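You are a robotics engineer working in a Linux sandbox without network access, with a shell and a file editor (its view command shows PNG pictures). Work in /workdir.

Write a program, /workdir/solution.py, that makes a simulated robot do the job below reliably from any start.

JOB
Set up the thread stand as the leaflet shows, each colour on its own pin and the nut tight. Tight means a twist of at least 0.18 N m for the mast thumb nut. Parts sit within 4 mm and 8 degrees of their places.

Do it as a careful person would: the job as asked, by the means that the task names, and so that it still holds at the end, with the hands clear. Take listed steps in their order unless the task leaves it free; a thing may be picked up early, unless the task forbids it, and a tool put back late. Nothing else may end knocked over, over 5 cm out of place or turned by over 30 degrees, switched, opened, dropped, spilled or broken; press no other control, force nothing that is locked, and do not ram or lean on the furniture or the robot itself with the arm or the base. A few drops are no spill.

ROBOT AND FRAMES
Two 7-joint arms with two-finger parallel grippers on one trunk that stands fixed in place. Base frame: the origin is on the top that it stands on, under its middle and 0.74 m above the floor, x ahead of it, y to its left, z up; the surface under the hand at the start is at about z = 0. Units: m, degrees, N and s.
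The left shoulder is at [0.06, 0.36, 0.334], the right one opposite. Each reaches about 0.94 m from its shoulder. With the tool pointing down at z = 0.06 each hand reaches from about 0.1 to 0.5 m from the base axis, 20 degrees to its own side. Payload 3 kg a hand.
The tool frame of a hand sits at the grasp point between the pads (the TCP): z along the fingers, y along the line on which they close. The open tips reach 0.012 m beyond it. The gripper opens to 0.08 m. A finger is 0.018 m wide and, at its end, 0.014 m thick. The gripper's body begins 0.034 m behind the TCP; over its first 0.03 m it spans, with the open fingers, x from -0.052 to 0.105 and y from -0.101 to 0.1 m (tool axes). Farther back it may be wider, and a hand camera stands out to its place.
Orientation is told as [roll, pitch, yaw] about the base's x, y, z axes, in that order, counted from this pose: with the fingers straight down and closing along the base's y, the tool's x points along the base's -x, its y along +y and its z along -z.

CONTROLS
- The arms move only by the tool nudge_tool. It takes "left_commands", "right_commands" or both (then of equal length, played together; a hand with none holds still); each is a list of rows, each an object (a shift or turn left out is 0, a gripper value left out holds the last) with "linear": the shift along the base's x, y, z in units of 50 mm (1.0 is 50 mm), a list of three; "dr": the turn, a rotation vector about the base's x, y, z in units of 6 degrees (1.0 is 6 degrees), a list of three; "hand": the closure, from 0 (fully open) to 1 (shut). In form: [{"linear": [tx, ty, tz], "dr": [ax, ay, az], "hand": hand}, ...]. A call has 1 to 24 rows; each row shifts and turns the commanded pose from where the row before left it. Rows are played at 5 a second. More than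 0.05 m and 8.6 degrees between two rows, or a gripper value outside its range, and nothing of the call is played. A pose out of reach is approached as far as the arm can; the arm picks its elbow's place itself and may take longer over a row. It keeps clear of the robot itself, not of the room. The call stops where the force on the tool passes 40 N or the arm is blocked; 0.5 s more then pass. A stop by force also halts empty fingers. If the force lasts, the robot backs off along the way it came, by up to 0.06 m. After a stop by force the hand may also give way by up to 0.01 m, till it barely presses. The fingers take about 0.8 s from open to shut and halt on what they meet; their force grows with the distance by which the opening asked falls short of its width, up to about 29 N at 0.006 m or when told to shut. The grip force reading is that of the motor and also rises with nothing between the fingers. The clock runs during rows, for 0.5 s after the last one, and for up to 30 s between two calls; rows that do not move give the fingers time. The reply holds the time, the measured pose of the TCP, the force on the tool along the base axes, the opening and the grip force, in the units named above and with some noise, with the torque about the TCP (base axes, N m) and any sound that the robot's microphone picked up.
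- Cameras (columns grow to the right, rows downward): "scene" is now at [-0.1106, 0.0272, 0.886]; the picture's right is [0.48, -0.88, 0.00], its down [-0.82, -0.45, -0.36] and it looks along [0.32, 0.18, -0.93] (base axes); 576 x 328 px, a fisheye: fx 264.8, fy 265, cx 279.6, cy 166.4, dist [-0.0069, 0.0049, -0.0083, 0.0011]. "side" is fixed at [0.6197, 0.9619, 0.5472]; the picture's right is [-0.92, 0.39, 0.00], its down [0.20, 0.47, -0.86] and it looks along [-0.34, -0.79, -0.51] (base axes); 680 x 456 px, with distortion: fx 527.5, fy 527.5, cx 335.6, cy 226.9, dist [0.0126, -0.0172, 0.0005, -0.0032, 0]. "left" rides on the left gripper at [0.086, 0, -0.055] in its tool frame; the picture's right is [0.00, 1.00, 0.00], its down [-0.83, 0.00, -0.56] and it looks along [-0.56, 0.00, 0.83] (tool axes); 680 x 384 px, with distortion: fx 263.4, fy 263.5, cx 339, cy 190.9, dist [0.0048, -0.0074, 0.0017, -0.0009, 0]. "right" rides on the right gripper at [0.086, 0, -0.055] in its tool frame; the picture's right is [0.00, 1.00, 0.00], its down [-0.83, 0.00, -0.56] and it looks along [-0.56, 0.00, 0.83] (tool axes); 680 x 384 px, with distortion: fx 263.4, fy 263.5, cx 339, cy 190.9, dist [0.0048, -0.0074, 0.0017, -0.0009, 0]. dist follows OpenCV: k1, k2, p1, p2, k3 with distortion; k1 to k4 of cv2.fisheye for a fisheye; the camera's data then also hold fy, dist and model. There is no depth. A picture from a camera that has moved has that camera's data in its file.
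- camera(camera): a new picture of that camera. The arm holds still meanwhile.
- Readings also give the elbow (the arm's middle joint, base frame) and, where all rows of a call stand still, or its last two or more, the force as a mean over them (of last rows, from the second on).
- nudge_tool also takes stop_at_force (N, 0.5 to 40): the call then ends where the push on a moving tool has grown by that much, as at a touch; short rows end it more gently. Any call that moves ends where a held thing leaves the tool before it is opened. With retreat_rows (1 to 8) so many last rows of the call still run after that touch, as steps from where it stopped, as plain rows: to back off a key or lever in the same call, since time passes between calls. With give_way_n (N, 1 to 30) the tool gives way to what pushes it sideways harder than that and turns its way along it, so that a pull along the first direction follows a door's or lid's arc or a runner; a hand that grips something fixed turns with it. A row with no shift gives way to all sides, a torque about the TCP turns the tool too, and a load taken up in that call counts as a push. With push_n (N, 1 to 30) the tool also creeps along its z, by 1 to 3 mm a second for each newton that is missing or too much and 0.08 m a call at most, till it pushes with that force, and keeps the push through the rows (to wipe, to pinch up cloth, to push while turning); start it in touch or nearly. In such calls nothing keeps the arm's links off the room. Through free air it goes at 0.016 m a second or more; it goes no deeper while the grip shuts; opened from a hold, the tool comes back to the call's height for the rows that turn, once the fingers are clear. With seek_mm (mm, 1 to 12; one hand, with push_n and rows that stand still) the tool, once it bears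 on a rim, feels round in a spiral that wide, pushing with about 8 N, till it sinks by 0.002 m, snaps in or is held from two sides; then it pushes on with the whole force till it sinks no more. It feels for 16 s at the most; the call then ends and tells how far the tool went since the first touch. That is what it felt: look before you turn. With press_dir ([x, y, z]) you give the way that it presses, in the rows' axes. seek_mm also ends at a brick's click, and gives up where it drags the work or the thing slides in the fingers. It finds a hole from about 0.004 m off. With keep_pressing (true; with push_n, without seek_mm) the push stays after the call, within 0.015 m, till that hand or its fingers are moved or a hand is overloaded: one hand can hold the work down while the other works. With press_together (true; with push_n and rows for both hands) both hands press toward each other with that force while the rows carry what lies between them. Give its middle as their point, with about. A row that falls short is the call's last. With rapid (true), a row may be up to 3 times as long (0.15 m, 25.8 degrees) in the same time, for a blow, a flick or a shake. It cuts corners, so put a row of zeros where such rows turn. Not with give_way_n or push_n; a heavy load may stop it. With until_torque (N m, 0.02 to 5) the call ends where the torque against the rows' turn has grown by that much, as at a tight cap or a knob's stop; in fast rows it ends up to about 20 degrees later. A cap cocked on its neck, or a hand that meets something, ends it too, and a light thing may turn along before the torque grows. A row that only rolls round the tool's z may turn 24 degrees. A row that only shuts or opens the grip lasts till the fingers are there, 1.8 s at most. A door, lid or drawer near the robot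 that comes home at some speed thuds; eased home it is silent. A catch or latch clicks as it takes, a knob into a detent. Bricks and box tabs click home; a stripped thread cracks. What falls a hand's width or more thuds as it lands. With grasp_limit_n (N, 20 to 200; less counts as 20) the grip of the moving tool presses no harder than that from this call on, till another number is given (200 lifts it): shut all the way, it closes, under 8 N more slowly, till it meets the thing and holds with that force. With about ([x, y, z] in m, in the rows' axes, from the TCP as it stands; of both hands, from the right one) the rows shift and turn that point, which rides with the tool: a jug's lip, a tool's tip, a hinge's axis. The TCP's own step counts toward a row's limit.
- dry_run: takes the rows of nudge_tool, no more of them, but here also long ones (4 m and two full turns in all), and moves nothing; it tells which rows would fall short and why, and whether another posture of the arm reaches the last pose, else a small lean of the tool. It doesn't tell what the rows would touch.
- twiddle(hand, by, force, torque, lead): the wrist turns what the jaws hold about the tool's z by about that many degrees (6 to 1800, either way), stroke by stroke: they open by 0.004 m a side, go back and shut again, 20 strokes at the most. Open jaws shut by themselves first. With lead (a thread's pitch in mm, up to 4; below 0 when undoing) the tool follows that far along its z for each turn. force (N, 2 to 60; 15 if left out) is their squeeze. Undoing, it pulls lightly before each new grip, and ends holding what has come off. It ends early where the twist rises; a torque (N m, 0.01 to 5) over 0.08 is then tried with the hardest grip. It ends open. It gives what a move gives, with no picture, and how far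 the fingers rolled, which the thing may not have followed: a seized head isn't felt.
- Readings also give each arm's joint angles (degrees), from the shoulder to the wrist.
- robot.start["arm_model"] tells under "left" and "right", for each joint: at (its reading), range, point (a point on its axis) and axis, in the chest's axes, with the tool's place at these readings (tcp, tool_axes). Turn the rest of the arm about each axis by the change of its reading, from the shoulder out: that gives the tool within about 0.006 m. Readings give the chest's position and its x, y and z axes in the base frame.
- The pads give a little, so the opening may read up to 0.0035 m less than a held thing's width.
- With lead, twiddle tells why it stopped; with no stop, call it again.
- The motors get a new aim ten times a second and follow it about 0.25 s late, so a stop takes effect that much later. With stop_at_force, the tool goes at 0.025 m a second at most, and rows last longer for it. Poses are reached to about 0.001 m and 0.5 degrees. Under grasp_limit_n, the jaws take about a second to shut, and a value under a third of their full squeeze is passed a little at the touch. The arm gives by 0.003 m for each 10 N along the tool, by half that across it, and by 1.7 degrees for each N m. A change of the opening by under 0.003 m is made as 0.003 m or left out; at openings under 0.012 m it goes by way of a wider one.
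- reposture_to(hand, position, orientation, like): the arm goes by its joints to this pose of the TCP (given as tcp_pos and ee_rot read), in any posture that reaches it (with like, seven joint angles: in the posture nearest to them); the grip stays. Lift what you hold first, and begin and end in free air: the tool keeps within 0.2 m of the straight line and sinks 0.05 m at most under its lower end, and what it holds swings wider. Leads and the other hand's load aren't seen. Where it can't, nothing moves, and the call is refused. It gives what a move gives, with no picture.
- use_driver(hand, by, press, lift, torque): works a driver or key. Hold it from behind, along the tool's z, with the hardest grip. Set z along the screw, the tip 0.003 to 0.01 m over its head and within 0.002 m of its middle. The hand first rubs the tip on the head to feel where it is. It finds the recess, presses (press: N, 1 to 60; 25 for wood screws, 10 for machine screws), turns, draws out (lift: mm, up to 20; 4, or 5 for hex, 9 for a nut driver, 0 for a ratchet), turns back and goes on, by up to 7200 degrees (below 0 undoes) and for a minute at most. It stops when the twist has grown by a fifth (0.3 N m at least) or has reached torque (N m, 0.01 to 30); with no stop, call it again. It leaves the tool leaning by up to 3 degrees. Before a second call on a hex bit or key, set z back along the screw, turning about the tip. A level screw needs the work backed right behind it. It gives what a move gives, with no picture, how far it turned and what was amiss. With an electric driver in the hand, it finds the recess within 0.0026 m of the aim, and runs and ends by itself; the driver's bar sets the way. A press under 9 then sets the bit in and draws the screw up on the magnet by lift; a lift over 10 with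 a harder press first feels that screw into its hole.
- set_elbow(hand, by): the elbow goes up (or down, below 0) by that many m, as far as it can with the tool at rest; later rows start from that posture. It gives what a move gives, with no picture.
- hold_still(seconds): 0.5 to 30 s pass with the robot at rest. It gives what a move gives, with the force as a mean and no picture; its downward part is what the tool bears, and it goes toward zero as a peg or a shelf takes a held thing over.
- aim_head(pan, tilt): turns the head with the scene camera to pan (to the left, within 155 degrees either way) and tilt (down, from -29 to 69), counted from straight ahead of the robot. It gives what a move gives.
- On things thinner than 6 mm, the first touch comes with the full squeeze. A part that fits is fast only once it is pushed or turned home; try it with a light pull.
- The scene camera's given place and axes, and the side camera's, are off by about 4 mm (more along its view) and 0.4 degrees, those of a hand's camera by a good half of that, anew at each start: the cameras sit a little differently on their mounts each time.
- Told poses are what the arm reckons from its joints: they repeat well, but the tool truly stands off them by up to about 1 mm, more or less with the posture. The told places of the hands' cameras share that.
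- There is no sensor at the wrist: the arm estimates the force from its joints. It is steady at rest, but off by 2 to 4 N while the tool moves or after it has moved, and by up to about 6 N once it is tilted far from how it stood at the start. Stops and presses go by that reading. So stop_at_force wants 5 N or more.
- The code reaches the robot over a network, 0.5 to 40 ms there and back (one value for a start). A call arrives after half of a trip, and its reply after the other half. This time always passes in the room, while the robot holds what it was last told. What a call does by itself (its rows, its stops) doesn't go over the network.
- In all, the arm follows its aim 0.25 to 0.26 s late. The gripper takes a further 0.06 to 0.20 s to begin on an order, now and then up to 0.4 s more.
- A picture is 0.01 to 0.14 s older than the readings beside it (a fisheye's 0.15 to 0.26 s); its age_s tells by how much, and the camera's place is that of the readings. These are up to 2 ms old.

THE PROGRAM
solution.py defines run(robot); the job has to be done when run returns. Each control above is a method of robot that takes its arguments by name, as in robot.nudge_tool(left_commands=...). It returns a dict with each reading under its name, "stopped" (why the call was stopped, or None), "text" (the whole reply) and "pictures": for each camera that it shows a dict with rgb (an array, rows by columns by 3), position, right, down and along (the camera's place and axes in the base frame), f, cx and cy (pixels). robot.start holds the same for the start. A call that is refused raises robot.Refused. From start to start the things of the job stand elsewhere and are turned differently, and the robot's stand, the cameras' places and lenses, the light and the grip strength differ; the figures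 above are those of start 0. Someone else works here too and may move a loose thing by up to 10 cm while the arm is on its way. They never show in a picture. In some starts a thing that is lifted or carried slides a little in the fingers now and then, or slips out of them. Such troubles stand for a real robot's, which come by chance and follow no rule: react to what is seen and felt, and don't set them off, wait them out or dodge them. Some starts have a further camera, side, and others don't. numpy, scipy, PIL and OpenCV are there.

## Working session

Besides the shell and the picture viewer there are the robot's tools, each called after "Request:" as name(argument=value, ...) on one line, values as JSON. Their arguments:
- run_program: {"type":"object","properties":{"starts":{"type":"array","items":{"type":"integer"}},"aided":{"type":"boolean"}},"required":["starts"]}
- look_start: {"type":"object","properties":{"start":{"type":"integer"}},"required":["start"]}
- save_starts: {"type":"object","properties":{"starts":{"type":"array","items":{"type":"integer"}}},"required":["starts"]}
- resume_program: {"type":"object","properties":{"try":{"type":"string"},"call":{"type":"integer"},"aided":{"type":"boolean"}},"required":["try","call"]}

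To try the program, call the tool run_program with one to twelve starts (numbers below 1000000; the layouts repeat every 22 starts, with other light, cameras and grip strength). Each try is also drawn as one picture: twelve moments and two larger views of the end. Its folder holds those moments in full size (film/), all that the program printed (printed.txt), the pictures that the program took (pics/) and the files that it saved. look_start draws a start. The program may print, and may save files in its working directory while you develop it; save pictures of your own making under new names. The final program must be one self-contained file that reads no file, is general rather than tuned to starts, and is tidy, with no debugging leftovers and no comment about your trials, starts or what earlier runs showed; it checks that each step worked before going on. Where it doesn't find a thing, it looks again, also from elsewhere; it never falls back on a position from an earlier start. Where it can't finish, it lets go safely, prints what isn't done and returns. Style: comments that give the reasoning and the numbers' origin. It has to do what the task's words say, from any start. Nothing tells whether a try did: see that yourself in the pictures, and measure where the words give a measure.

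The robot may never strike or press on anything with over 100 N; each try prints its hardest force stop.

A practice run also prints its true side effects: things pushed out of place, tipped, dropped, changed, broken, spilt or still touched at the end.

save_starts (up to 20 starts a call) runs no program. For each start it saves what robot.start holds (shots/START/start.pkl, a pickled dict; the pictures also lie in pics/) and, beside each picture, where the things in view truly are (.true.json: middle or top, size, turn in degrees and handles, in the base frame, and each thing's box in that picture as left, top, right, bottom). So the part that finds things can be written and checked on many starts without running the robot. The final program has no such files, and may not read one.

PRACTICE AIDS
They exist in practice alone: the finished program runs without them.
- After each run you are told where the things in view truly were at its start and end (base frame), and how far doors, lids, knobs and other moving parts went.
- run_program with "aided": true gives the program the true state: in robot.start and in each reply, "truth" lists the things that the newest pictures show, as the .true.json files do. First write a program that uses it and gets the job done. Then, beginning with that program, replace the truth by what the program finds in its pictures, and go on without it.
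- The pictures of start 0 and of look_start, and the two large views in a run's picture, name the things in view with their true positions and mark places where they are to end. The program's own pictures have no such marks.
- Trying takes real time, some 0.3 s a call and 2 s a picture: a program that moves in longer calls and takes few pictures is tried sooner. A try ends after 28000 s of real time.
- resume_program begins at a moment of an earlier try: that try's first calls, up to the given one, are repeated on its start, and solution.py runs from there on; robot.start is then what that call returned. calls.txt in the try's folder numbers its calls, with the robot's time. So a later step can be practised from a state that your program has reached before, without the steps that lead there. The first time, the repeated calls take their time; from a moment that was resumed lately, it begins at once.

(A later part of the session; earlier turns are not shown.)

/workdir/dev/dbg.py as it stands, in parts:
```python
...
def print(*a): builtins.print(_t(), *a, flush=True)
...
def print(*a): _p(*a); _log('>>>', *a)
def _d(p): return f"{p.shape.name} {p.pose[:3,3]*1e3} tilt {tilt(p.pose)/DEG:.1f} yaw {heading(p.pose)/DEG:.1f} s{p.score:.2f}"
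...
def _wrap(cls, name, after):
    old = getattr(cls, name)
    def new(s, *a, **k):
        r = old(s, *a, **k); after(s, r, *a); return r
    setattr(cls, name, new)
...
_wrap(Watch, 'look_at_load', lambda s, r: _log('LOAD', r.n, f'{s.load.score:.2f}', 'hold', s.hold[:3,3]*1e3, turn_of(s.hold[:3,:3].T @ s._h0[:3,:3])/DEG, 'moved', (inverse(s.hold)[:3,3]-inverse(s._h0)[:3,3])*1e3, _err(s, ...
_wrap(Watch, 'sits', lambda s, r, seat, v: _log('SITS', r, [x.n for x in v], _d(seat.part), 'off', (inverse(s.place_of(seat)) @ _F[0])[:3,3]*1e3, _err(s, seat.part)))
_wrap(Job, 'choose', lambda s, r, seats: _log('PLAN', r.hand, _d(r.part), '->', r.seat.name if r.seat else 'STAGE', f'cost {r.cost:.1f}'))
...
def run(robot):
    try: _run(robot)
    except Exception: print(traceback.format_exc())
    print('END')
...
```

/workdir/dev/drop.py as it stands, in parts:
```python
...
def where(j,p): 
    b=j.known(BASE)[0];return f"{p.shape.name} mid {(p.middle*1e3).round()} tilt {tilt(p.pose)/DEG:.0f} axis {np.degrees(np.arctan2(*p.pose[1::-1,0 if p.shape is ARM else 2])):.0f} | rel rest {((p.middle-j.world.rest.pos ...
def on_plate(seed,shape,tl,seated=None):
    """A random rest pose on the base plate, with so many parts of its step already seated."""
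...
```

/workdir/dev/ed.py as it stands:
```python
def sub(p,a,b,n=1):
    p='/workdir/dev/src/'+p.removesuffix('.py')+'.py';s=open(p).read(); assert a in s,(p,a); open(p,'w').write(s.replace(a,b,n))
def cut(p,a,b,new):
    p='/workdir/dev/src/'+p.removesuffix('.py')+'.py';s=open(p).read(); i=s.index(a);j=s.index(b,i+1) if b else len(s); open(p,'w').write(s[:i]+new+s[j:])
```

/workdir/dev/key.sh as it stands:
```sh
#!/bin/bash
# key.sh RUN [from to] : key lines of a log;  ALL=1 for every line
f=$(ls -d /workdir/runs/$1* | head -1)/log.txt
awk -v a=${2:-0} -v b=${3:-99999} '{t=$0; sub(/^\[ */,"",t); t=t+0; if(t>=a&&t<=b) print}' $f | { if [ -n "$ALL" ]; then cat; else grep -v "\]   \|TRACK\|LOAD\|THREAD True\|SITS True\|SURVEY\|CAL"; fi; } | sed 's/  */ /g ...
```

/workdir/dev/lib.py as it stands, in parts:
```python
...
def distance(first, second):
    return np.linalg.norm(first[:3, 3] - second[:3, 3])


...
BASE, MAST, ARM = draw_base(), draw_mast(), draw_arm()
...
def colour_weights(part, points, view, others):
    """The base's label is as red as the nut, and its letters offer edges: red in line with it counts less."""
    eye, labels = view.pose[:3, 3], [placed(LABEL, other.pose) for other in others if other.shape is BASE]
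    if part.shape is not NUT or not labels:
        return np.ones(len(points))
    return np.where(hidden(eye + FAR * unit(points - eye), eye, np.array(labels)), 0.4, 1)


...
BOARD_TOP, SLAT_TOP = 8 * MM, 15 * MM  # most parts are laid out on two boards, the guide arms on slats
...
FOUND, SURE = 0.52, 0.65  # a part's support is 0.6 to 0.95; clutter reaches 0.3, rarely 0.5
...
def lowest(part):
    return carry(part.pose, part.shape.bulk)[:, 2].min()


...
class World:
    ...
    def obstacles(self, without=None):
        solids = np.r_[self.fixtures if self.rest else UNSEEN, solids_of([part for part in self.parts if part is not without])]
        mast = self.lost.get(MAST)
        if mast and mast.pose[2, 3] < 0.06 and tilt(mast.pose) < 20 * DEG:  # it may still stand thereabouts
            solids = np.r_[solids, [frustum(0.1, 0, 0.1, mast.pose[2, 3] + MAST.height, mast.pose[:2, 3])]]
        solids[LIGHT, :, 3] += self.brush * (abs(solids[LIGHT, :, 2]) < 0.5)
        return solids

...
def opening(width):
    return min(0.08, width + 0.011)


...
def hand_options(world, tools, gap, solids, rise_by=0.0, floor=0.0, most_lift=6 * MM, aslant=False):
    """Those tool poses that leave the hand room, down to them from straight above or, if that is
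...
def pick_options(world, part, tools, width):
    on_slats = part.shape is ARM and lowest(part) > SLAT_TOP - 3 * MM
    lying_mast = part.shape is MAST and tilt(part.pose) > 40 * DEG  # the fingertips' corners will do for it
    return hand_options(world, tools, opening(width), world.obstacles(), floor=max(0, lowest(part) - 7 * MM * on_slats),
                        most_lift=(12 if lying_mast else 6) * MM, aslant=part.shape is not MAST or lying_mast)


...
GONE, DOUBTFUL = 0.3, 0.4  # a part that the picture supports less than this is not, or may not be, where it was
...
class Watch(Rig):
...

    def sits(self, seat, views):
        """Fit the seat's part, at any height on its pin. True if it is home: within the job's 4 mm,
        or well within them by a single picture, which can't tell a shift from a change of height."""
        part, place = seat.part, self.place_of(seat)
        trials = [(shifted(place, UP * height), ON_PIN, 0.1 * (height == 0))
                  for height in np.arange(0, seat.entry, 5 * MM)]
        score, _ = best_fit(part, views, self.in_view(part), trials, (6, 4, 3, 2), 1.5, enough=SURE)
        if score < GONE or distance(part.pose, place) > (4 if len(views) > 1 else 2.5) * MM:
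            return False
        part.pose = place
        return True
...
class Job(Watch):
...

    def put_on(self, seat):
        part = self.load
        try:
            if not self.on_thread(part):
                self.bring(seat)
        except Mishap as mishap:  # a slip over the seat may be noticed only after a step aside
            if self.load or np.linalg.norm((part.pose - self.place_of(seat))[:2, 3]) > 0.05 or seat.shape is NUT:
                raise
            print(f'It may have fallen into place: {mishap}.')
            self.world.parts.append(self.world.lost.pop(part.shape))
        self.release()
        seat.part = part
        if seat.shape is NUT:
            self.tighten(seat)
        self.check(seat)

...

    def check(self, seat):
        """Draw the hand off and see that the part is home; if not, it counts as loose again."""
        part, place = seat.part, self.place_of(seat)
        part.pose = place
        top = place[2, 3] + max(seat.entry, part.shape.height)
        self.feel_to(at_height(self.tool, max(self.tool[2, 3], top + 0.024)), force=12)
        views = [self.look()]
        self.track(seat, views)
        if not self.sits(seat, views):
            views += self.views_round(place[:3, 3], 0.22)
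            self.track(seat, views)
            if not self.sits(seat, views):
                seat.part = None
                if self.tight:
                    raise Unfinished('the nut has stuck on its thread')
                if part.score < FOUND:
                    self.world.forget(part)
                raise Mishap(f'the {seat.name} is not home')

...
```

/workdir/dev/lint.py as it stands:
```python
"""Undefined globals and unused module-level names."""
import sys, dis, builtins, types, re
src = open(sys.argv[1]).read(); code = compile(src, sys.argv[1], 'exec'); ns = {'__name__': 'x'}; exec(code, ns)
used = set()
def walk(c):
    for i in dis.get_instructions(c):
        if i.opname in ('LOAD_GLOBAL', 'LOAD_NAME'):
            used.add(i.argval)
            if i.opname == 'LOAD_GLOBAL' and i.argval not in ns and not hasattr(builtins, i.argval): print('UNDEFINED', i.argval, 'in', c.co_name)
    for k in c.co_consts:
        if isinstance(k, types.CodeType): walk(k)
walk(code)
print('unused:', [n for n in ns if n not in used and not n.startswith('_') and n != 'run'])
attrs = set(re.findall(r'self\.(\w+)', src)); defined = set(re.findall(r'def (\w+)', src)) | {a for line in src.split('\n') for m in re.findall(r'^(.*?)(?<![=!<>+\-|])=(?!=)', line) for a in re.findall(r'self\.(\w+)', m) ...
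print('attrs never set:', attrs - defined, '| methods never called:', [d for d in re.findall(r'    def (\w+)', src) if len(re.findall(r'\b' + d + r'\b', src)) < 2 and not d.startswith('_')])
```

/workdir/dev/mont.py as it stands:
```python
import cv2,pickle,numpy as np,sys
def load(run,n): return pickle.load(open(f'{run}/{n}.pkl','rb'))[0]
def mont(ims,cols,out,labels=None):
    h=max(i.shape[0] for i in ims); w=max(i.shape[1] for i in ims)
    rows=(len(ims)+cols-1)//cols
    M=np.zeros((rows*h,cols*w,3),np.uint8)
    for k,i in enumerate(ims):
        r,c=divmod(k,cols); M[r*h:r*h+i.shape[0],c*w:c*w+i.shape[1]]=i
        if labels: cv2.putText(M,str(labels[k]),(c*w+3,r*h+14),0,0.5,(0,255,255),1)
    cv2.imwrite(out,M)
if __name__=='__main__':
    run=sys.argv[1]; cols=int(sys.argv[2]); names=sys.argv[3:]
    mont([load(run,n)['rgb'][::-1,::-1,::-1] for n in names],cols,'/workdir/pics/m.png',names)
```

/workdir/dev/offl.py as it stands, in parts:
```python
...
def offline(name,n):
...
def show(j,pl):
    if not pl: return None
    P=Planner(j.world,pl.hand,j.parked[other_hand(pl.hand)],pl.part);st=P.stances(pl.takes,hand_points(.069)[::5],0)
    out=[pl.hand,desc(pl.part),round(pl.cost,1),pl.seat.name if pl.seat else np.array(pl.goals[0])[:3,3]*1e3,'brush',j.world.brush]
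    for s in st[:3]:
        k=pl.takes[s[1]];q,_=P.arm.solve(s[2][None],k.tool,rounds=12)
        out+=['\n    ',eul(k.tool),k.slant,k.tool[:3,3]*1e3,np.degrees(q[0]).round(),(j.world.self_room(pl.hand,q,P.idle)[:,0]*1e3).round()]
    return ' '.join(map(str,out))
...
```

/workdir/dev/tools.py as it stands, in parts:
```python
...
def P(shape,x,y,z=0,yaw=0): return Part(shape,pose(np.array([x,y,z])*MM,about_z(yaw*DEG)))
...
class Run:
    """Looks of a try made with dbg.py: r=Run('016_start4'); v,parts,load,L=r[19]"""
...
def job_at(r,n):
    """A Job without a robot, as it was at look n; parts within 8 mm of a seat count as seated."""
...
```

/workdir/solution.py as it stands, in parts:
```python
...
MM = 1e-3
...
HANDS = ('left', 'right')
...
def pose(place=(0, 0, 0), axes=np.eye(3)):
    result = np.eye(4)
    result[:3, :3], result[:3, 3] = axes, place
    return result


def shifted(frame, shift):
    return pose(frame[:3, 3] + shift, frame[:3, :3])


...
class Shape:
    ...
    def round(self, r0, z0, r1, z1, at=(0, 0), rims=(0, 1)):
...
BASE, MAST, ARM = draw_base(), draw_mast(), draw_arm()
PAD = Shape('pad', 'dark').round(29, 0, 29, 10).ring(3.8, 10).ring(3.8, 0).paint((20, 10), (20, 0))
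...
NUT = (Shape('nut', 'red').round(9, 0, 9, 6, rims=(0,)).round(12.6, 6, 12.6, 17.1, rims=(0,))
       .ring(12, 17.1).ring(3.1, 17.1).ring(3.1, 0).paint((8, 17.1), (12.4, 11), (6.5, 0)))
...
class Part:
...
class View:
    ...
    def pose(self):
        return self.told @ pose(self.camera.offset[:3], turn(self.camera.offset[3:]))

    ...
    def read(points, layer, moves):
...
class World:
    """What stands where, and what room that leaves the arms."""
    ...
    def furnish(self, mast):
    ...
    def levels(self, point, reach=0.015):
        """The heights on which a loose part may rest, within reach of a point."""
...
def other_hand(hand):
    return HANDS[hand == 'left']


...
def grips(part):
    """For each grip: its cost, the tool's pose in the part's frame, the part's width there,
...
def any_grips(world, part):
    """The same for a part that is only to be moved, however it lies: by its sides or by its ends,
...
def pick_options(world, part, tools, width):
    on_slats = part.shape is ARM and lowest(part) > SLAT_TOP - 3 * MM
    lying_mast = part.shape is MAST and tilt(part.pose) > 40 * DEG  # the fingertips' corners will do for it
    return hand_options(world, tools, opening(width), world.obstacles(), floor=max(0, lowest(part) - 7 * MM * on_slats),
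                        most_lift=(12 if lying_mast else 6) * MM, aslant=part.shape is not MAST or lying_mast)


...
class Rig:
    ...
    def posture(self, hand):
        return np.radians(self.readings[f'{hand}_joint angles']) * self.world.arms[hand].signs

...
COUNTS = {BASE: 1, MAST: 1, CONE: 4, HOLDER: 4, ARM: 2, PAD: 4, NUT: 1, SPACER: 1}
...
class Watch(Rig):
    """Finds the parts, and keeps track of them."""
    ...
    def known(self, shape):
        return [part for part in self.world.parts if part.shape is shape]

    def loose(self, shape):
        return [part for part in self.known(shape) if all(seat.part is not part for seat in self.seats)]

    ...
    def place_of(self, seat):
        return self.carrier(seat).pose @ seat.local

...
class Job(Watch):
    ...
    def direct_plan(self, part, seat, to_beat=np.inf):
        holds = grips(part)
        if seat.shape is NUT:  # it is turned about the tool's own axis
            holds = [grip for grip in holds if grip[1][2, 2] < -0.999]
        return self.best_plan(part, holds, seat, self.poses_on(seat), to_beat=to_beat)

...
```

```bash
cd /workdir/dev; export OMP_NUM_THREADS=1 PYTHONPATH=$PYTHONPATH:.; python3 - <<'EOF'
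from ed import *
sub('9a_watch',"def sits(self, seat, views):","def sits(self, seat, views, least):")
sub('9a_watch',"        if score < GONE or distance(part.pose, place)","        if score < least or distance(part.pose, place)")
sub('9b_job',"self.sits(seat, views)","self.sits(seat, views, least)",2)
sub('9b_job',"""    def put_on(self, seat):
        part = self.load
""","""    def put_on(self, seat):
        part, least = self.load, GONE
""")
sub('9b_job',"""self.world.lost.pop(part.shape))
""","""self.world.lost.pop(part.shape))
            least = FOUND  # it wasn't felt to go on, so the pictures alone have to show it
""")
sub('9b_job',"self.check(seat)","self.check(seat, least)")
sub('9b_job','''    def check(self, seat):
        """Draw the hand off and see that the part is home; if not, it counts as loose again."""''','''    def check(self, seat, least):
        """Draw the hand off and see, with this least support, that the part is home; if not, it counts as loose again."""''')
EOF
sed -i "s/lambda s, r, seat, v: _log('SITS'/lambda s, r, seat, v, least: _log('SITS'/" dbg.py
python3 build.py; cp solution_051.py ../solution.py; python3 lint.py lib.py; cat mkres.py mkres2.py res.py 2>/dev/null | head -120; cat build.py
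```

```text
unused: []
attrs never set: set() | methods never called: []
"""python3 mkres.py RUN LOOK HAND 'python code run on job j before do_step' -> solution.py that resumes with the state at that look"""
import sys,base64,subprocess
from tools import *
name,n,hand=sys.argv[1],int(sys.argv[2]),sys.argv[3];code=sys.argv[4] if len(sys.argv)>4 else ''
r=Run(name);s=int(r.dir.split('start')[-1]);st=pickle.load(open(f'/workdir/shots/{s%22}/start.pkl','rb'))
first=next(k for k in sorted(r.L) if any(a=='mast' for a,_,_ in r.L[k]['parts']))
tints={}
j=job_at(r,first);j.hand=None
last=max(k for k in r.L if k<=n)
j=job_at(r,n)
for k in range(first,n):
    if r.L[k]['hand']=='left' or k<30:
        try: j.note_threads(r[k][0])
        except Exception as e: pass
state=dict(start={k:st[k] for k in ('arm_model','chest position','chest axes')},mast=[p for a,p,_ in r.L[first]['parts'] if a=='mast'][0],
  parts=[(p.shape.name,p.pose,p.tints,p is j.load) for p in j.world.parts],hand=hand,hold=r.L[n]['hold'],
  cams={h:[(l['offset'],l['gains']) for k,l in r.L.items() if l['hand']==h][-1] for h in HANDS})
extra=open('dbg.py').read()+f'''
import base64
_S = pickle.loads(base64.b64decode({base64.b64encode(pickle.dumps(state))!r}))
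_SH = {{s.name: s for s in COUNTS}}
def _resume(j):
    j.hand = _S['hand']; j.world.furnish(Part(MAST, _S['mast'])); j.overviews = 1
    for h in HANDS: j.cameras[h].offset, j.cameras[h].gains = _S['cams'][h]
    for a, p, t, load in _S['parts']:
        q = Part(_SH[a], p); q.tints = t; q.score = .8; j.world.parts.append(q)
        if load: j.load = q; j.hold = j.grasp = j._h0 = _S['hold']; j.width = j.gap
    for s in j.seats:
        if j.known(s.carrier):
            s.part = next((p for p in j.known(s.shape) if p is not j.load and np.linalg.norm((p.pose - j.place_of(s))[:3, 3]) < .008), None)
    j.parked[other_hand(j.hand)] = j.posture(other_hand(j.hand))
    exec({code!r})
Watch.survey = _resume
_winit = World.__init__
World.__init__ = lambda s, start: _winit(s, dict(_S['start'], **{{k: start[k] for k in _S['start'] if k in start}}))
'''
open('/tmp/res_extra.py','w').write(extra);subprocess.run(['python3','build.py','/tmp/res_extra.py'])
"""solution.py that resumes a final-build try just after a slip; the case is picked by the robot's time."""
import base64,subprocess
from drop import *
CASES={596.9:(232,'holder for khaki',(.45,-.2)),897.2:(235,'black cone',(.45,.3)),1352.1:(232,'nut',None)}
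S={}
for t,(n,name,at) in CASES.items():
    j,p,seat=stage(n,next(s for st in leaflet() for s in st if s.name==name).shape)
    mine=next(s for s in j.seats if s.name==name)
    if mine is not seat: seat.part,mine.part=mine.part,None;seat.part.pose=j.place_of(seat)
    st=pickle.load(open(f'/workdir/shots/{n%22}/start.pkl','rb'))
    S[t]=dict(start={k:st[k] for k in ('arm_model','chest position','chest axes')},mast=j.world.rest.pose,lost=(p.shape.name,pose([*(at or p.middle[:2]),0])),
              parts=[(q.shape.name,q.pose,next((s.name for s in j.seats if s.part is q),None)) for q in j.world.parts if q is not p])
extra=open('dbg.py').read()+f'''
import base64
_SS = pickle.loads(base64.b64decode({base64.b64encode(pickle.dumps(S))!r}))
_SH = {{s.name: s for s in COUNTS}}
_case = lambda start: _SS[min(_SS, key=lambda t: abs(t - start['time_s']))]
def _resume(j):
    S = _case(j.readings); j.world.furnish(Part(MAST, S['mast'])); j.overviews = 1
    j.hand = min(HANDS, key=lambda h: abs(j.readings[h + '_tcp_pos'][1])); j.width = .03
    for a, p, seat in S['parts']:
        q = Part(_SH[a], p); q.score = .8; j.world.parts.append(q)
        if seat: next(s for s in j.seats if s.name == seat).part = q
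    j.world.lost[_SH[S['lost'][0]]] = Part(_SH[S['lost'][0]], S['lost'][1])
    j.parked[other_hand(j.hand)] = j.posture(other_hand(j.hand))
    j.set_gap(.08); before = j.known(BASE)[0].pose; j.calibrate(.3, [])
    base = j.known(BASE)[0]; after, base.pose = base.pose, before; j.relocate(base, after)
Watch.survey = _resume
_winit = World.__init__
World.__init__ = lambda s, start: _winit(s, dict(_case(start)['start'], **{{k: start[k] for k in _case(start)['start'] if k in start}}))
'''
open('/tmp/res_extra.py','w').write(extra+''.join(open(f).read() for f in sys.argv[1:]));subprocess.run(['python3','build.py','/tmp/res_extra.py'])
import glob,sys
src=''.join(open(f).read() for f in sorted(glob.glob('/workdir/dev/src/[0-9]*.py')))
open('/workdir/dev/lib.py','w').write(src)
if len(sys.argv)>1:
    extra='' if sys.argv[1]=='final' else open(sys.argv[1]).read()
    open('/workdir/solution.py','w').write(src+extra)
```

```bash
cd /workdir/dev; for s in 22:1609.5 23:1608.8 26:1250.5; do n=${s%:*}; t=${s#*:}; echo == $n; grep -n -B3 -A2 " ${t%.*}\.[0-9]" ../runs/053_start$n/calls.txt | cut -c1-140 | head -12; done
```

```text
== 22
844-844 1605.5 s nudge_tool
845-845 1606.8 s nudge_tool
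846-846 1608.0 s nudge_tool
847:847 1609.5 s nudge_tool
848-848 1611.6 s reposture_to
849-849 1613.4 s reposture_to
== 23
854-854 1601.8 s nudge_tool
855-855 1603.1 s nudge_tool
856-856 1607.2 s nudge_tool
857:857 1608.8 s nudge_tool
858-858 1610.6 s reposture_to
859-859 1612.4 s reposture_to
== 26
662-662 1245.8 s nudge_tool
663-663 1246.9 s nudge_tool
664-664 1249.0 s nudge_tool
665:665 1250.5 s nudge_tool
666-666 1252.0 s reposture_to
667-667 1253.2 s reposture_to
```

```bash
cd /workdir/dev; export OMP_NUM_THREADS=1 PYTHONPATH=$PYTHONPATH:.; cat > mkres4.py <<'EOF'
"""solution.py that resumes dbg tries just after a slip; the case is picked by the robot's time."""
import base64,subprocess
from tools import *
CASES={1609.5:('053_start22',150,'nut'),1608.8:('053_start23',175,'nut'),1250.5:('053_start26',117,'mast')}
S={}
for t,(name,n,lost) in CASES.items():
    r=Run(name);s=int(name.split('start')[-1]);st=pickle.load(open(f'/workdir/shots/{s%22}/start.pkl','rb'))
    first=next(k for k in sorted(r.L) if any(a=='mast' for a,_,_ in r.L[k]['parts']))
    S[t]=dict(start={k:st[k] for k in ('arm_model','chest position','chest axes')},mast=[p for a,p,_ in r.L[first]['parts'] if a=='mast'][0],
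      parts=[(a,p) for a,p,_ in r.L[n]['parts']],hand=r.L[n-1]['hand'],lost=lost,
      cams={h:[(l['offset'],l['gains']) for k,l in r.L.items() if l['hand']==h][-1] for h in HANDS})
extra=open('dbg.py').read()+f'''
import base64
_SS = pickle.loads(base64.b64decode({base64.b64encode(pickle.dumps(S))!r}))
_SH = {{s.name: s for s in COUNTS}}
_case = lambda start: _SS[min(_SS, key=lambda t: abs(t - start['time_s']))]
def _resume(j):
    S = _case(j.readings); j.hand = S['hand']; j.world.furnish(Part(MAST, S['mast'])); j.overviews = 1; j.width = .025
    for h in HANDS: j.cameras[h].offset, j.cameras[h].gains = S['cams'][h]
    for a, p in S['parts']:
        q = Part(_SH[a], p); q.score = .8; j.world.parts.append(q)
    for s in j.seats:
        if j.known(s.carrier):
            s.part = next((p for p in j.known(s.shape) if np.linalg.norm((p.pose - j.place_of(s))[:3, 3]) < .008), None)
    j.parked[other_hand(j.hand)] = j.posture(other_hand(j.hand))
    seat = next(s for s in j.seats if s.name == S['lost']); part = Part(seat.shape, shifted(j.place_of(seat), [.02, .02, .03]))
    j.steps = [[seat]]
    if seat.shape is NUT: j.world.lost[NUT] = part
    else:
        j.world.parts.append(part); seat.part = part; j.check(seat, FOUND)
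Watch.survey = _resume
_wrap(Watch, 'find', lambda s, r, shape, *a: print('FIND', [_d(p) for p in s.loose(shape)]))
SPARE_TRIES = 4
_winit = World.__init__
World.__init__ = lambda s, start: _winit(s, dict(_case(start)['start'], **{{k: start[k] for k in _case(start)['start'] if k in start}}))
'''
open('/tmp/res_extra.py','w').write(extra);subprocess.run(['python3','build.py','/tmp/res_extra.py'])
EOF
python3 mkres4.py
cat > /tmp/op.py <<'EOF'
from drop import *
for seed in range(int(sys.argv[1]),int(sys.argv[2])):
    j,p,seat,n=on_plate(seed,PAD,0);j.world.brush=0
    takes=sum(len(pick_options(j.world,p,tools,w)) for _,_,w,tools in grips(p))
    print(seed,n,where(j,p).split('|')[-1],'takes',takes,'any',len(any_grips(j.world,p)),flush=True)
EOF
python3 /tmp/op.py 0 20
```

```text
0 18  rel rest [-87. 201.] rel base [ 57. -99.] takes 67 any 22
1 10  rel rest [-211.  243.] rel base [  7. -49.] takes 30 any 0
2 18  rel rest [-123.  344.] rel base [21. 43.] takes 38 any 10
3 17  rel rest [-214.  279.] rel base [-78. -18.] takes 172 any 34
4 15  rel rest [-127.  382.] rel base [ 2. 92.] takes 2 any 4
5 14  rel rest [-40. 195.] rel base [ 71. -94.] takes 86 any 18
6 9  rel rest [-19. 317.] rel base [95. 24.] takes 184 any 48
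7 20  rel rest [-41. 348.] rel base [97. 55.] takes 352 any 42
8 15  rel rest [-35. 254.] rel base [ 94. -35.] takes 247 any 49
9 9  rel rest [-35. 199.] rel base [ 79. -94.] takes 70 any 28
10 17  rel rest [-129.  227.] rel base [  7. -70.] takes 45 any 19
11 2  rel rest [-204.  377.] rel base [-71.  87.] takes 12 any 4
12 13  rel rest [-227.  301.] rel base [-96.   8.] takes 222 any 63
13 19  rel rest [-124.  220.] rel base [  3. -74.] takes 57 any 31
14 3  rel rest [-84. 273.] rel base [ 46. -20.] takes 31 any 6
15 20  rel rest [-125.  223.] rel base [ 13. -69.] takes 44 any 8
16 11  rel rest [ 20. 312.] rel base [93. 24.] takes 10 any 4
17 16  rel rest [-66. 274.] rel base [ 61. -19.] takes 69 any 10
18 19  rel rest [-36. 307.] rel base [91. 12.] takes 225 any 75
19 12  rel rest [-32. 288.] rel base [ 83. -13.] takes 143 any 46
```

Request:
resume_program(try="053_start22", call=847)

```text
start 22: the program ran to its end; ended at 1852 s after 42 calls; force stops 0; side effects: none; picture: runs/054_start22/film.png
truly, at the start (base frame, m): thread stand base middle [0.348, 0.154, 0.045], turned -88.0 degrees; cone pad middle [0.229, -0.007, 0.013], turned 28.0 degrees; cone holder middle [0.42, -0.01, 0.033], turned -90.0 degrees; overlock cone middle [0.345, 0.332, 0.067], turned -94.0 degrees; cone pad middle [0.253, -0.1, 0.013], turned -90.0 degrees; cone holder middle [0.415, -0.09, 0.033], turned -90.0 degrees; overlock cone middle [0.296, 0.424, 0.067], turned 9.0 degrees; cone pad middle [0.138, -0.19, 0.005], turned -128.0 degrees; cone holder middle [0.466, -0.197, 0.033], turned -143.0 degrees; overlock cone middle [0.252, 0.338, 0.067], turned -94.0 degrees; cone pad middle [0.34, -0.012, 0.013], turned -90.0 degrees; cone holder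 middle [0.485, -0.06, 0.033], turned -90.0 degrees; overlock cone middle [0.402, 0.424, 0.067], turned -72.0 degrees; square mast middle [0.483, -0.145, 0.118], turned -90.0 degrees; thread guide arm middle [0.321, 0.522, 0.018], turned -4.0 degrees; thread guide arm middle [0.324, 0.572, 0.018], turned -4.0 degrees
truly, at the end (base frame, m): thread stand base middle [0.348, 0.154, 0.045], turned -89.0 degrees; cone pad middle [0.292, 0.095, 0.019], turned 32.0 degrees; cone holder middle [0.288, 0.21, 0.049], turned -69.0 degrees; overlock cone middle [0.404, 0.216, 0.083], turned -103.0 degrees; cone pad middle [0.404, 0.214, 0.019], turned 74.0 degrees; cone holder middle [0.407, 0.098, 0.049], turned -86.0 degrees; overlock cone middle [0.407, 0.098, 0.083], turned -60.0 degrees; cone pad middle [0.407, 0.097, 0.019], turned -66.0 degrees; cone holder middle [0.405, 0.214, 0.049], turned -91.0 degrees; overlock cone middle [0.289, 0.211, 0.083], turned 118.0 degrees; cone pad middle [0.288, 0.21, 0.019], turned -67.0 degrees; cone holder middle [0.291, 0.094, 0.049], turned -98.0 degrees; overlock cone middle [0.29, 0.095, 0.083], turned 139.0 degrees; square mast middle [0.348, 0.154, 0.124], turned -44.0 degrees; thread guide arm middle [0.348, 0.154, 0.193], turned -45.0 degrees; thread guide arm middle [0.348, 0.154, 0.217], turned -136.0 degrees
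[1631.6   25 c14 p3] FIND ['nut [344.  147.  221.4] tilt 21.9 yaw 61.1 s0.55']
[1657.8   26 c17 p4] Once more: things have changed round a nut.
[1851.8   27 c40 p7] The thread stand is set up, and its nut is tight.
[1851.8   27 c40 p7] END
```

```bash
cd /workdir/dev; ALL=1 W=260 ./key.sh 054_start22 | grep -v repos | tail -32; ls ../runs/054_start22/pics | tail -4; tail -5 ../solution.py | cut -c1-120
```

```text
[1618.4 2 c5 p0] nudge l 1.5s [460.1 639.8 279.7] [ 0.1 0.1 -0.1] F[-0.2 -1. 0.3] gap 80.0 
[1622.9 2 c8 p1] look 1
[1625.5 2 c10 p2] look 2
[1631.6 2 c14 p3] look 3
[1631.6 25 c14 p3] >>> FIND ['nut [344. 147. 221.4] tilt 21.9 yaw 61.1 s0.55']
[1631.6 25 c14 p3] PLAN left nut [344. 147. 221.4] tilt 21.9 yaw 61.1 s0.55 -> nut cost 3.5
[1656.2 25 c15 p3] nudge l 24.6s [348.2 282.5 235.4] [ -0.2 0.2 -80. ] F[ 1.2 -1.3 0.6] gap 35.8 
[1657.8 25 c17 p4] look 4
[1657.8 26 c17 p4] MOVED nut [347.5 153.1 225.8] tilt 1.7 yaw -0.0 s0.55 by 8
[1657.8 26 c17 p4] >>> Once more: things have changed round a nut.
[1657.8 26 c17 p4] PLAN right nut [347.5 153.1 225.8] tilt 1.7 yaw -0.0 s0.55 -> nut cost 3.6
[1670.0 26 c24 p5] look 5
[1671.8 26 c25 p5] nudge r 1.8s [347.5 152.5 267.1] [-0.1 -0.7 90.1] F[1.6 1. 0.5] gap 36.0 stop_at_force=7 
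[1671.8 26 c26 p6] look 6
[1674.8 26 c27 p6] nudge r 3.0s [346.4 156.2 238.1] [ 0.7 1.2 89.6] F[0.8 1.3 0.6] gap 36.0 stop_at_force=7 
[1676.2 26 c28 p6] nudge r 1.4s [346.4 156.3 238.1] [ 0.8 1.2 89.6] F[0.6 1.3 0.7] gap 25.2 
[1676.2 26 c28 p6] TOOK nut [346.6 156.4 223.1] tilt 1.5 yaw -0.1 s0.65 gap 25.2 lean 0
[1677.5 26 c29 p6] nudge r 1.3s [346.4 156.3 238.1] [ 0.7 1.2 89.6] F[0.7 1.3 0.6] gap 36.2 
[1678.6 26 c30 p6] nudge r 1.1s [346.7 154.8 239. ] [ 0.8 1.2 89.6] F[0.5 1.4 1. ] gap 36.2 stop_at_force=7 
[1745.0 27 c31 p6] twidd r 66.4s [348.3 154. 236.4] [ -1.1 0. -40.5] F[2.6 0.9 0.1] gap 40.3 hand=right by=1800 lead=1.0 torque=0.3 
[1808.0 27 c32 p6] twidd r 63.0s [349. 154.8 234.8] [ -0.3 0. -40.8] F[1.9 0.9 0.6] gap 40.1 hand=right by=1800 lead=1.0 torque=0.3 
[1843.4 27 c33 p6] twidd r 35.4s [348.8 154.3 233.8] [ 0.3 -0.3 121.1] F[-0.1 1.1 0.2] gap 39.5 hand=right by=1800 lead=1.0 torque=0.3 the twist at the wrist rose to the torque asked for
[1844.7 27 c34 p6] nudge r 1.3s [348.8 154.3 233.7] [ 0.3 -0.3 121.1] F[0. 1. 0.3] gap 50.5 
[1846.7 27 c35 p6] nudge r 2.0s [348.4 154.4 261.4] [ 0.3 -0.3 121.1] F[ 1.9 1. -0.3] gap 50.5 stop_at_force=12 
[1846.7 27 c36 p7] look 7
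[1846.7 27 c36 p7] TRACK [7] base [346.5 154.8 -0.2] tilt 0.1 yaw 1.6 s0.80 | mast [346.9 153.8 13.8] tilt 0.1 yaw 46.6 s0.80
[1846.7 27 c36 p7] SITS True [7] nut [347.4 153.6 219.8] tilt 0.1 yaw 46.6 s0.86 off [ 0.3 -0. -0.1] 
[1848.0 27 c37 p7] nudge r 1.3s [348.4 154.2 276.1] [ 0.3 -0.3 121.1] F[1.1 1.2 0.4] gap 50.5 
[1851.8 27 c40 p7] >>> The thread stand is set up, and its nut is tight.
[1851.8 27 c40 p7] >>> END
939_right.json
939_right.png
950_right.json
950_right.png
Watch.survey = _resume
_wrap(Watch, 'find', lambda s, r, shape, *a: print('FIND', [_d(p) for p in s.loose(shape)]))
SPARE_TRIES = 4
_winit = World.__init__
World.__init__ = lambda s, start: _winit(s, dict(_case(start)['start'], **{k: start[k] for k in _case(start)['start'] if
```

```bash
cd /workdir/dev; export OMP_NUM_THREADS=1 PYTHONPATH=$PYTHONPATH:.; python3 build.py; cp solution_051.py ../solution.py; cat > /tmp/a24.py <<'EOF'
from offl import *
r,j=offline('053_start24',43)
j.world.brush=0
pad=P(PAD,367,-114.4,13.8);pad.score=.9
j.world.parts.append(pad)
seats=[s for s in j.steps[0] if s.part is None]
for z in (13.8,14.8,15.8,16.8,17.8):
    pad.pose[2,3]=z*MM
    print(z,[len(pick_options(j.world,pad,tools,width)) for cost,hold,width,tools in grips(pad)],len(any_grips(j.world,pad)))
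    print(show(j,j.direct_plan(pad,seats[0])))
print([round(p[2,3]*1e3,1) for l in r.L.values() for a,p,_ in l['parts'] if a=='base'])
EOF
python3 /tmp/a24.py
```

```text
13.8 [0, 0, 0, 0, 0, 0, 0, 0, 0, 0, 0, 0, 0, 0, 0, 0, 0, 0, 0] 0
None
14.8 [1, 12, 9, 9, 6, 0, 0, 0, 0, 0, 0, 0, 0, 0, 0, 0, 0, 0, 0] 3
left pad [ 367.  -114.4   14.8] tilt 0.0 yaw 0.0 5.9 pad for white brush 0 
     [  0.   0. 160.] [0. 0. 1.] [ 367.  -114.4   28.8] [-57.  34.  -0. 122.   0.  24. 143.] [278. 172. 299.  52.] 
     [  0.   0. 160.] [0. 0. 1.] [ 367.  -114.4   28.8] [-36.  36. -19. 121.  25.  27. 125.] [298. 195. 329.  52.] 
     [  0.   0. 160.] [0. 0. 1.] [ 367.  -114.4   28.8] [-78.  36.  19. 121. -25.  27. 160.] [259. 147. 258.  52.]
15.8 [2, 12, 9, 11, 8, 0, 0, 0, 0, 0, 0, 0, 0, 0, 0, 0, 0, 0, 0] 5
left pad [ 367.  -114.4   15.8] tilt 0.0 yaw 0.0 5.3 pad for white brush 0 
     [  0.   0. 160.] [0. 0. 1.] [ 367.  -114.4   29.8] [-57.  33.  -0. 122.   0.  24. 143.] [278. 172. 299.  52.] 
     [  0.   0. 160.] [0. 0. 1.] [ 367.  -114.4   29.8] [-36.  36. -19. 121.  25.  27. 125.] [298. 194. 329.  52.] 
     [  0.   0. 160.] [0. 0. 1.] [ 367.  -114.4   29.8] [-79.  36.  19. 121. -25.  27. 160.] [259. 147. 258.  52.]
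16.8 [2, 12, 9, 11, 8, 0, 0, 0, 0, 0, 0, 0, 0, 0, 0, 0, 0, 0, 0] 5
left pad [ 367.  -114.4   16.8] tilt 0.0 yaw 0.0 4.6 pad for white brush 0 
     [  0.   0. 160.] [0. 0. 1.] [ 367.  -114.4   30.8] [-57.  33.  -0. 122.   0.  25. 143.] [278. 172. 299.  52.] 
     [  0.   0. 160.] [0. 0. 1.] [ 367.  -114.4   30.8] [-36.  36. -20. 121.  25.  27. 126.] [298. 194. 328.  52.] 
     [  0.   0. 160.] [0. 0. 1.] [ 367.  -114.4   30.8] [-79.  36.  20. 121. -25.  27. 160.] [259. 147. 258.  52.]
17.8 [2, 12, 9, 12, 15, 0, 0, 0, 0, 0, 0, 0, 0, 0, 0, 0, 0, 0, 0] 5
left pad [ 367.  -114.4   17.8] tilt 0.0 yaw 0.0 3.8 pad for white brush 0 
     [  0.   0. 160.] [0. 0. 1.] [ 367.  -114.4   31.8] [-57.  33.  -0. 122.   0.  25. 143.] [277. 172. 299.  52.] 
     [  0.   0. 160.] [0. 0. 1.] [ 367.  -114.4   31.8] [-36.  35. -20. 121.  25.  27. 126.] [298. 194. 328.  52.] 
     [  0.   0. 160.] [0. 0. 1.] [ 367.  -114.4   31.8] [-79.  35.  20. 121. -25.  27. 160.] [259. 147. 258.  52.]
[np.float64(5.3), np.float64(5.3), np.float64(-0.2), np.float64(-0.2), np.float64(-4.8), np.float64(-4.8), np.float64(-4.8), np.float64(-4.8), np.float64(-0.0), np.float64(-0.0), np.float64(1.1), np.float64(1.1), np.float64(1.1), np.float64(2.1), np.float64(2.7), np.float64(2.6), np.float64(2.6), np.float64(2.6), np.float64(2.5), np.float64(2.6), np.float64(2.6), np.float64(1.8), np.float64(1.8), np.float64(1.8), np.float64(1.8), np.float64(1.8), np.float64(1.8), np.float64(1.8), np.float64(1.8), np.float64(1.8), np.float64(1.8), np.float64(1.8), np.float64(1.8), np.float64(1.8), np.float64(1.8), np.float64(1.8), np.float64(1.8), np.float64(1.8), np.float64(1.8), np.float64(1.8), np.float64(1.8), np.float64(1.8), np.float64(1.8), np.float64(1.8), np.float64(1.8), np.float64(1.8), np.float64(1.8), np.float64(1.8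), np.float64(1.8), np.float64(1.8), np.float64(1.8), np.float64(1.8), np.float64(1.8), np.float64(1.8), np.float64(1.8), np.float64(1.8), np.float64(1.8)]
```

```bash
cd /workdir/dev; export OMP_NUM_THREADS=1 PYTHONPATH=$PYTHONPATH:.; python3 - <<'EOF'
from ed import *
sub('7_grips',"""    on_slats = part.shape is ARM and lowest(part) > SLAT_TOP - 3 * MM
""","""    raised = lowest(part) > SLAT_TOP - 3 * MM
    on_slats = raised and part.shape is ARM
    rise_by = 2 * MM * (raised and not on_slats)  # a part on the base may seem to be sunk into it by so much
""")
sub('7_grips',"""    return hand_options(world, tools, opening(width), world.obstacles(), floor=max(0, lowest(part) - 7 * MM * on_slats),
""","""    return hand_options(world, tools, opening(width), world.obstacles(), rise_by, floor=max(0, lowest(part) - 7 * MM * on_slats),
""")
EOF
python3 build.py final; python3 lint.py lib.py; python3 /tmp/a24.py | head -3; diff <(cat src_051/[0-9]*.py) ../solution.py; grep -n -i "debug\|trial[^s]\|start [0-9]\|run [0-9]\|TODO" ../solution.py | head; python3 -c "import ast;ast.parse(open('/workdir/solution.py').read())"; awk '{ if (length>135) c++ } END {print c}' ../solution.py
```

```text
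unused: []
attrs never set: set() | methods never called: []
13.8 [2, 0, 0, 0, 0, 0, 0, 0, 0, 0, 0, 0, 0, 0, 0, 0, 0, 0, 0] 2
left pad [ 367.  -114.4   13.8] tilt 0.0 yaw 0.0 5.3 pad for white brush 0 
     [  0.   0. 160.] [0. 0. 1.] [ 367.  -114.4   29.8] [-57.  33.  -0. 122.   0.  24. 143.] [278. 172. 299.  52.] 
289a290
> LABEL = placed(box([-0.015, -0.029, -MM], [0.015, 0.029, 0]), pose([LABEL_X * MM, 0, PLATE_TOP * MM]))  # 2 mm to spare
545a547,554
> def colour_weights(part, points, view, others):
>     """The base's label is as red as the nut, and its letters offer edges: red in line with it counts less."""
>     eye, labels = view.pose[:3, 3], [placed(LABEL, other.pose) for other in others if other.shape is BASE]
>     if part.shape is not NUT or not labels:
>         return np.ones(len(points))
>     return np.where(hidden(eye + FAR * unit(points - eye), eye, np.array(labels)), 0.4, 1)
> 
> 
560c569
<             tints.extend(likeness(view.colours(spots), part.shape.colour, view.light))
---
>             tints.extend(likeness(view.colours(spots), part.shape.colour, view.light) * colour_weights(part, spots, view, others))
581c590
< LEANING = {PAD: (15, 30, 45), HOLDER: (25, 55, 75, 115), CONE: (20, 60, 80, 110), SPACER: (30, 60),
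---
> LEANING = {PAD: (15, 30, 45), HOLDER: (25, 55, 75, 115), CONE: (25, 60, 80, 110, 150), SPACER: (30, 60),
599a609,610
>     low = {BASE: 0, ARM: 12 * MM}.get(shape, 5 * MM)  # near enough to the table and the boards
>     raised = 12 * MM if shape in world.lost else 0.02  # only a part that has been lost may lie on the bare plate
602,603c613
<             low = {BASE: 0, ARM: 12 * MM}.get(shape, 5 * MM)  # near enough to the table, the boards and the plate
<             for level in [low] + [level for level in world.levels([x, y], TILE / 2) if level > 0.02]:
---
>             for level in [low] + [level for level in world.levels([x, y], TILE / 2) if level > raised]:
619c629,630
<                         best.append((scores[peak], part.pose, shifts[peak]))
---
>                         weight = colour_weights(part, part.middle + shifts[peak, None], view, world.parts)[0]
>                         best.append((scores[peak] * np.sqrt(weight), part.pose, shifts[peak]))
1264c1275,1277
<     on_slats = part.shape is ARM and lowest(part) > SLAT_TOP - 3 * MM
---
>     raised = lowest(part) > SLAT_TOP - 3 * MM
>     on_slats = raised and part.shape is ARM
>     rise_by = 2 * MM * (raised and not on_slats)  # a part on the base may seem to be sunk into it by so much
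1266c1279
<     return hand_options(world, tools, opening(width), world.obstacles(), floor=max(0, lowest(part) - 7 * MM * on_slats),
---
>     return hand_options(world, tools, opening(width), world.obstacles(), rise_by, floor=max(0, lowest(part) - 7 * MM * on_slats),
1655a1669,1671
>             top = self.world.levels(spot, 0.05).max()
>             if shape in self.world.lost and top > LOOSE_TOP:  # those pictures miss what lies up on the guide arms
>                 self.find(shape, self.views_round(spot + UP * top, 0.22), around(spot, 0.13), leaning=True)
1724c1740
<     def sits(self, seat, views):
---
>     def sits(self, seat, views, least):
1731c1747
<         if score < GONE or distance(part.pose, place) > (4 if len(views) > 1 else 2.5) * MM:
---
>         if score < least or distance(part.pose, place) > (4 if len(views) > 1 else 2.5) * MM:
1817a1834,1844
>     def fallen_at_stand(self, part):
>         """Whether a loose part lies on the stand, or has fallen over beside it."""
>         points = carry(inverse(self.known(BASE)[0].pose) @ part.pose, part.shape.bulk)
>         reach = HAND_SPAN if tilt(part.pose) > 40 * DEG else CONE.radius
>         return abs(points[:, :2]).max(axis=1).min() < PIN_PITCH * MM + reach
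> 
>     def on_thread(self, part):
>         """A nut that is on its thread is only turned: a pull at it would draw the mast out."""
>         seat = self.seats[-1]
>         return part.shape is NUT and distance(part.pose, self.place_of(seat)) < seat.entry - STARTED
> 
1819c1846,1847
<         """The easiest part first: that clears the way for the others. If there is no other way, the
---
>         """A part that has fallen at the stand comes first, before the others hem it in. Else the
>         easiest one does: that clears the way for the others. If there is no other way, the
1822,1823c1850,1852
<         pairs, best = self.pairs(seats), None
<         for self.world.brush in np.arange(4) * BRUSH:
---
>         every, best = self.pairs(seats), None
>         urgent = [(part, seat) for part, seat in every if self.fallen_at_stand(part)]
>         for pairs, self.world.brush in product((urgent, [pair for pair in every if pair not in urgent]), np.arange(4) * BRUSH):
1833c1862
<         self.world.forget(min((part for part, _ in pairs), key=lambda part: part.score))
---
>         self.world.forget(min((part for part, _ in every), key=lambda part: part.score))
1871c1900
<         if not self.can_take(part, grips(part) + holds):
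---
>         if self.on_thread(part) or not self.can_take(part, grips(part) + holds):
1932a1962
>                 self.feel_to(above, force=20)
1936a1967
>             self.feel_to(above, force=20)
1942c1973
<         if not self.feel_to(shifted(self.tool, above[:3, 3] - tool[:3, 3]), force=20):
---
>         if not self.on_thread(part) and not self.feel_to(shifted(self.tool, above[:3, 3] - tool[:3, 3]), force=20):
2052c2083
<         part = self.load
---
>         part, least = self.load, GONE
2054,2056c2085,2088
<             self.bring(seat)
<         except Mishap as mishap:
<             if self.load or np.linalg.norm((part.pose - self.place_of(seat))[:2, 3]) > 0.008 or seat.shape is NUT:
---
>             if not self.on_thread(part):
>                 self.bring(seat)
>         except Mishap as mishap:  # a slip over the seat may be noticed only after a step aside
>             if self.load or np.linalg.norm((part.pose - self.place_of(seat))[:2, 3]) > 0.05 or seat.shape is NUT:
2059a2092
>             least = FOUND  # it wasn't felt to go on, so the pictures alone have to show it
2064c2097
<         self.check(seat)
---
>         self.check(seat, least)
2079,2080c2112,2113
<     def check(self, seat):
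<         """Draw the hand off and see that the part is home; if not, it counts as loose again."""
---
>     def check(self, seat, least):
>         """Draw the hand off and see, with this least support, that the part is home; if not, it counts as loose again."""
2087c2120
<         if not self.sits(seat, views):
---
>         if not self.sits(seat, views, least):
2090c2123
<             if not self.sits(seat, views):
---
>             if not self.sits(seat, views, least):
2092,2093c2125,2126
<                 if seat.shape is NUT and (self.tight or distance(part.pose, place) < seat.entry - STARTED):
<                     raise Unfinished('the nut has stuck on its thread')  # a pull at it would draw the mast out
---
>                 if self.tight:
>                     raise Unfinished('the nut has stuck on its thread')
1
```

```bash
cd /workdir/dev; export OMP_NUM_THREADS=1 PYTHONPATH=$PYTHONPATH:.; python3 - <<'EOF'
from tools import *
r=Run('053_start23');v,parts,_,_=r[175]
print(colour_weights(P(NUT,0,0),np.zeros((0,3)),v,parts))
j=job_at(r,175);print(j.world.levels(np.array([.384,.022,0]),.05))
EOF
cp ../solution.py solution_055.py; rm -rf src_055; cp -r src src_055
```

```text
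[]
[0.]
```

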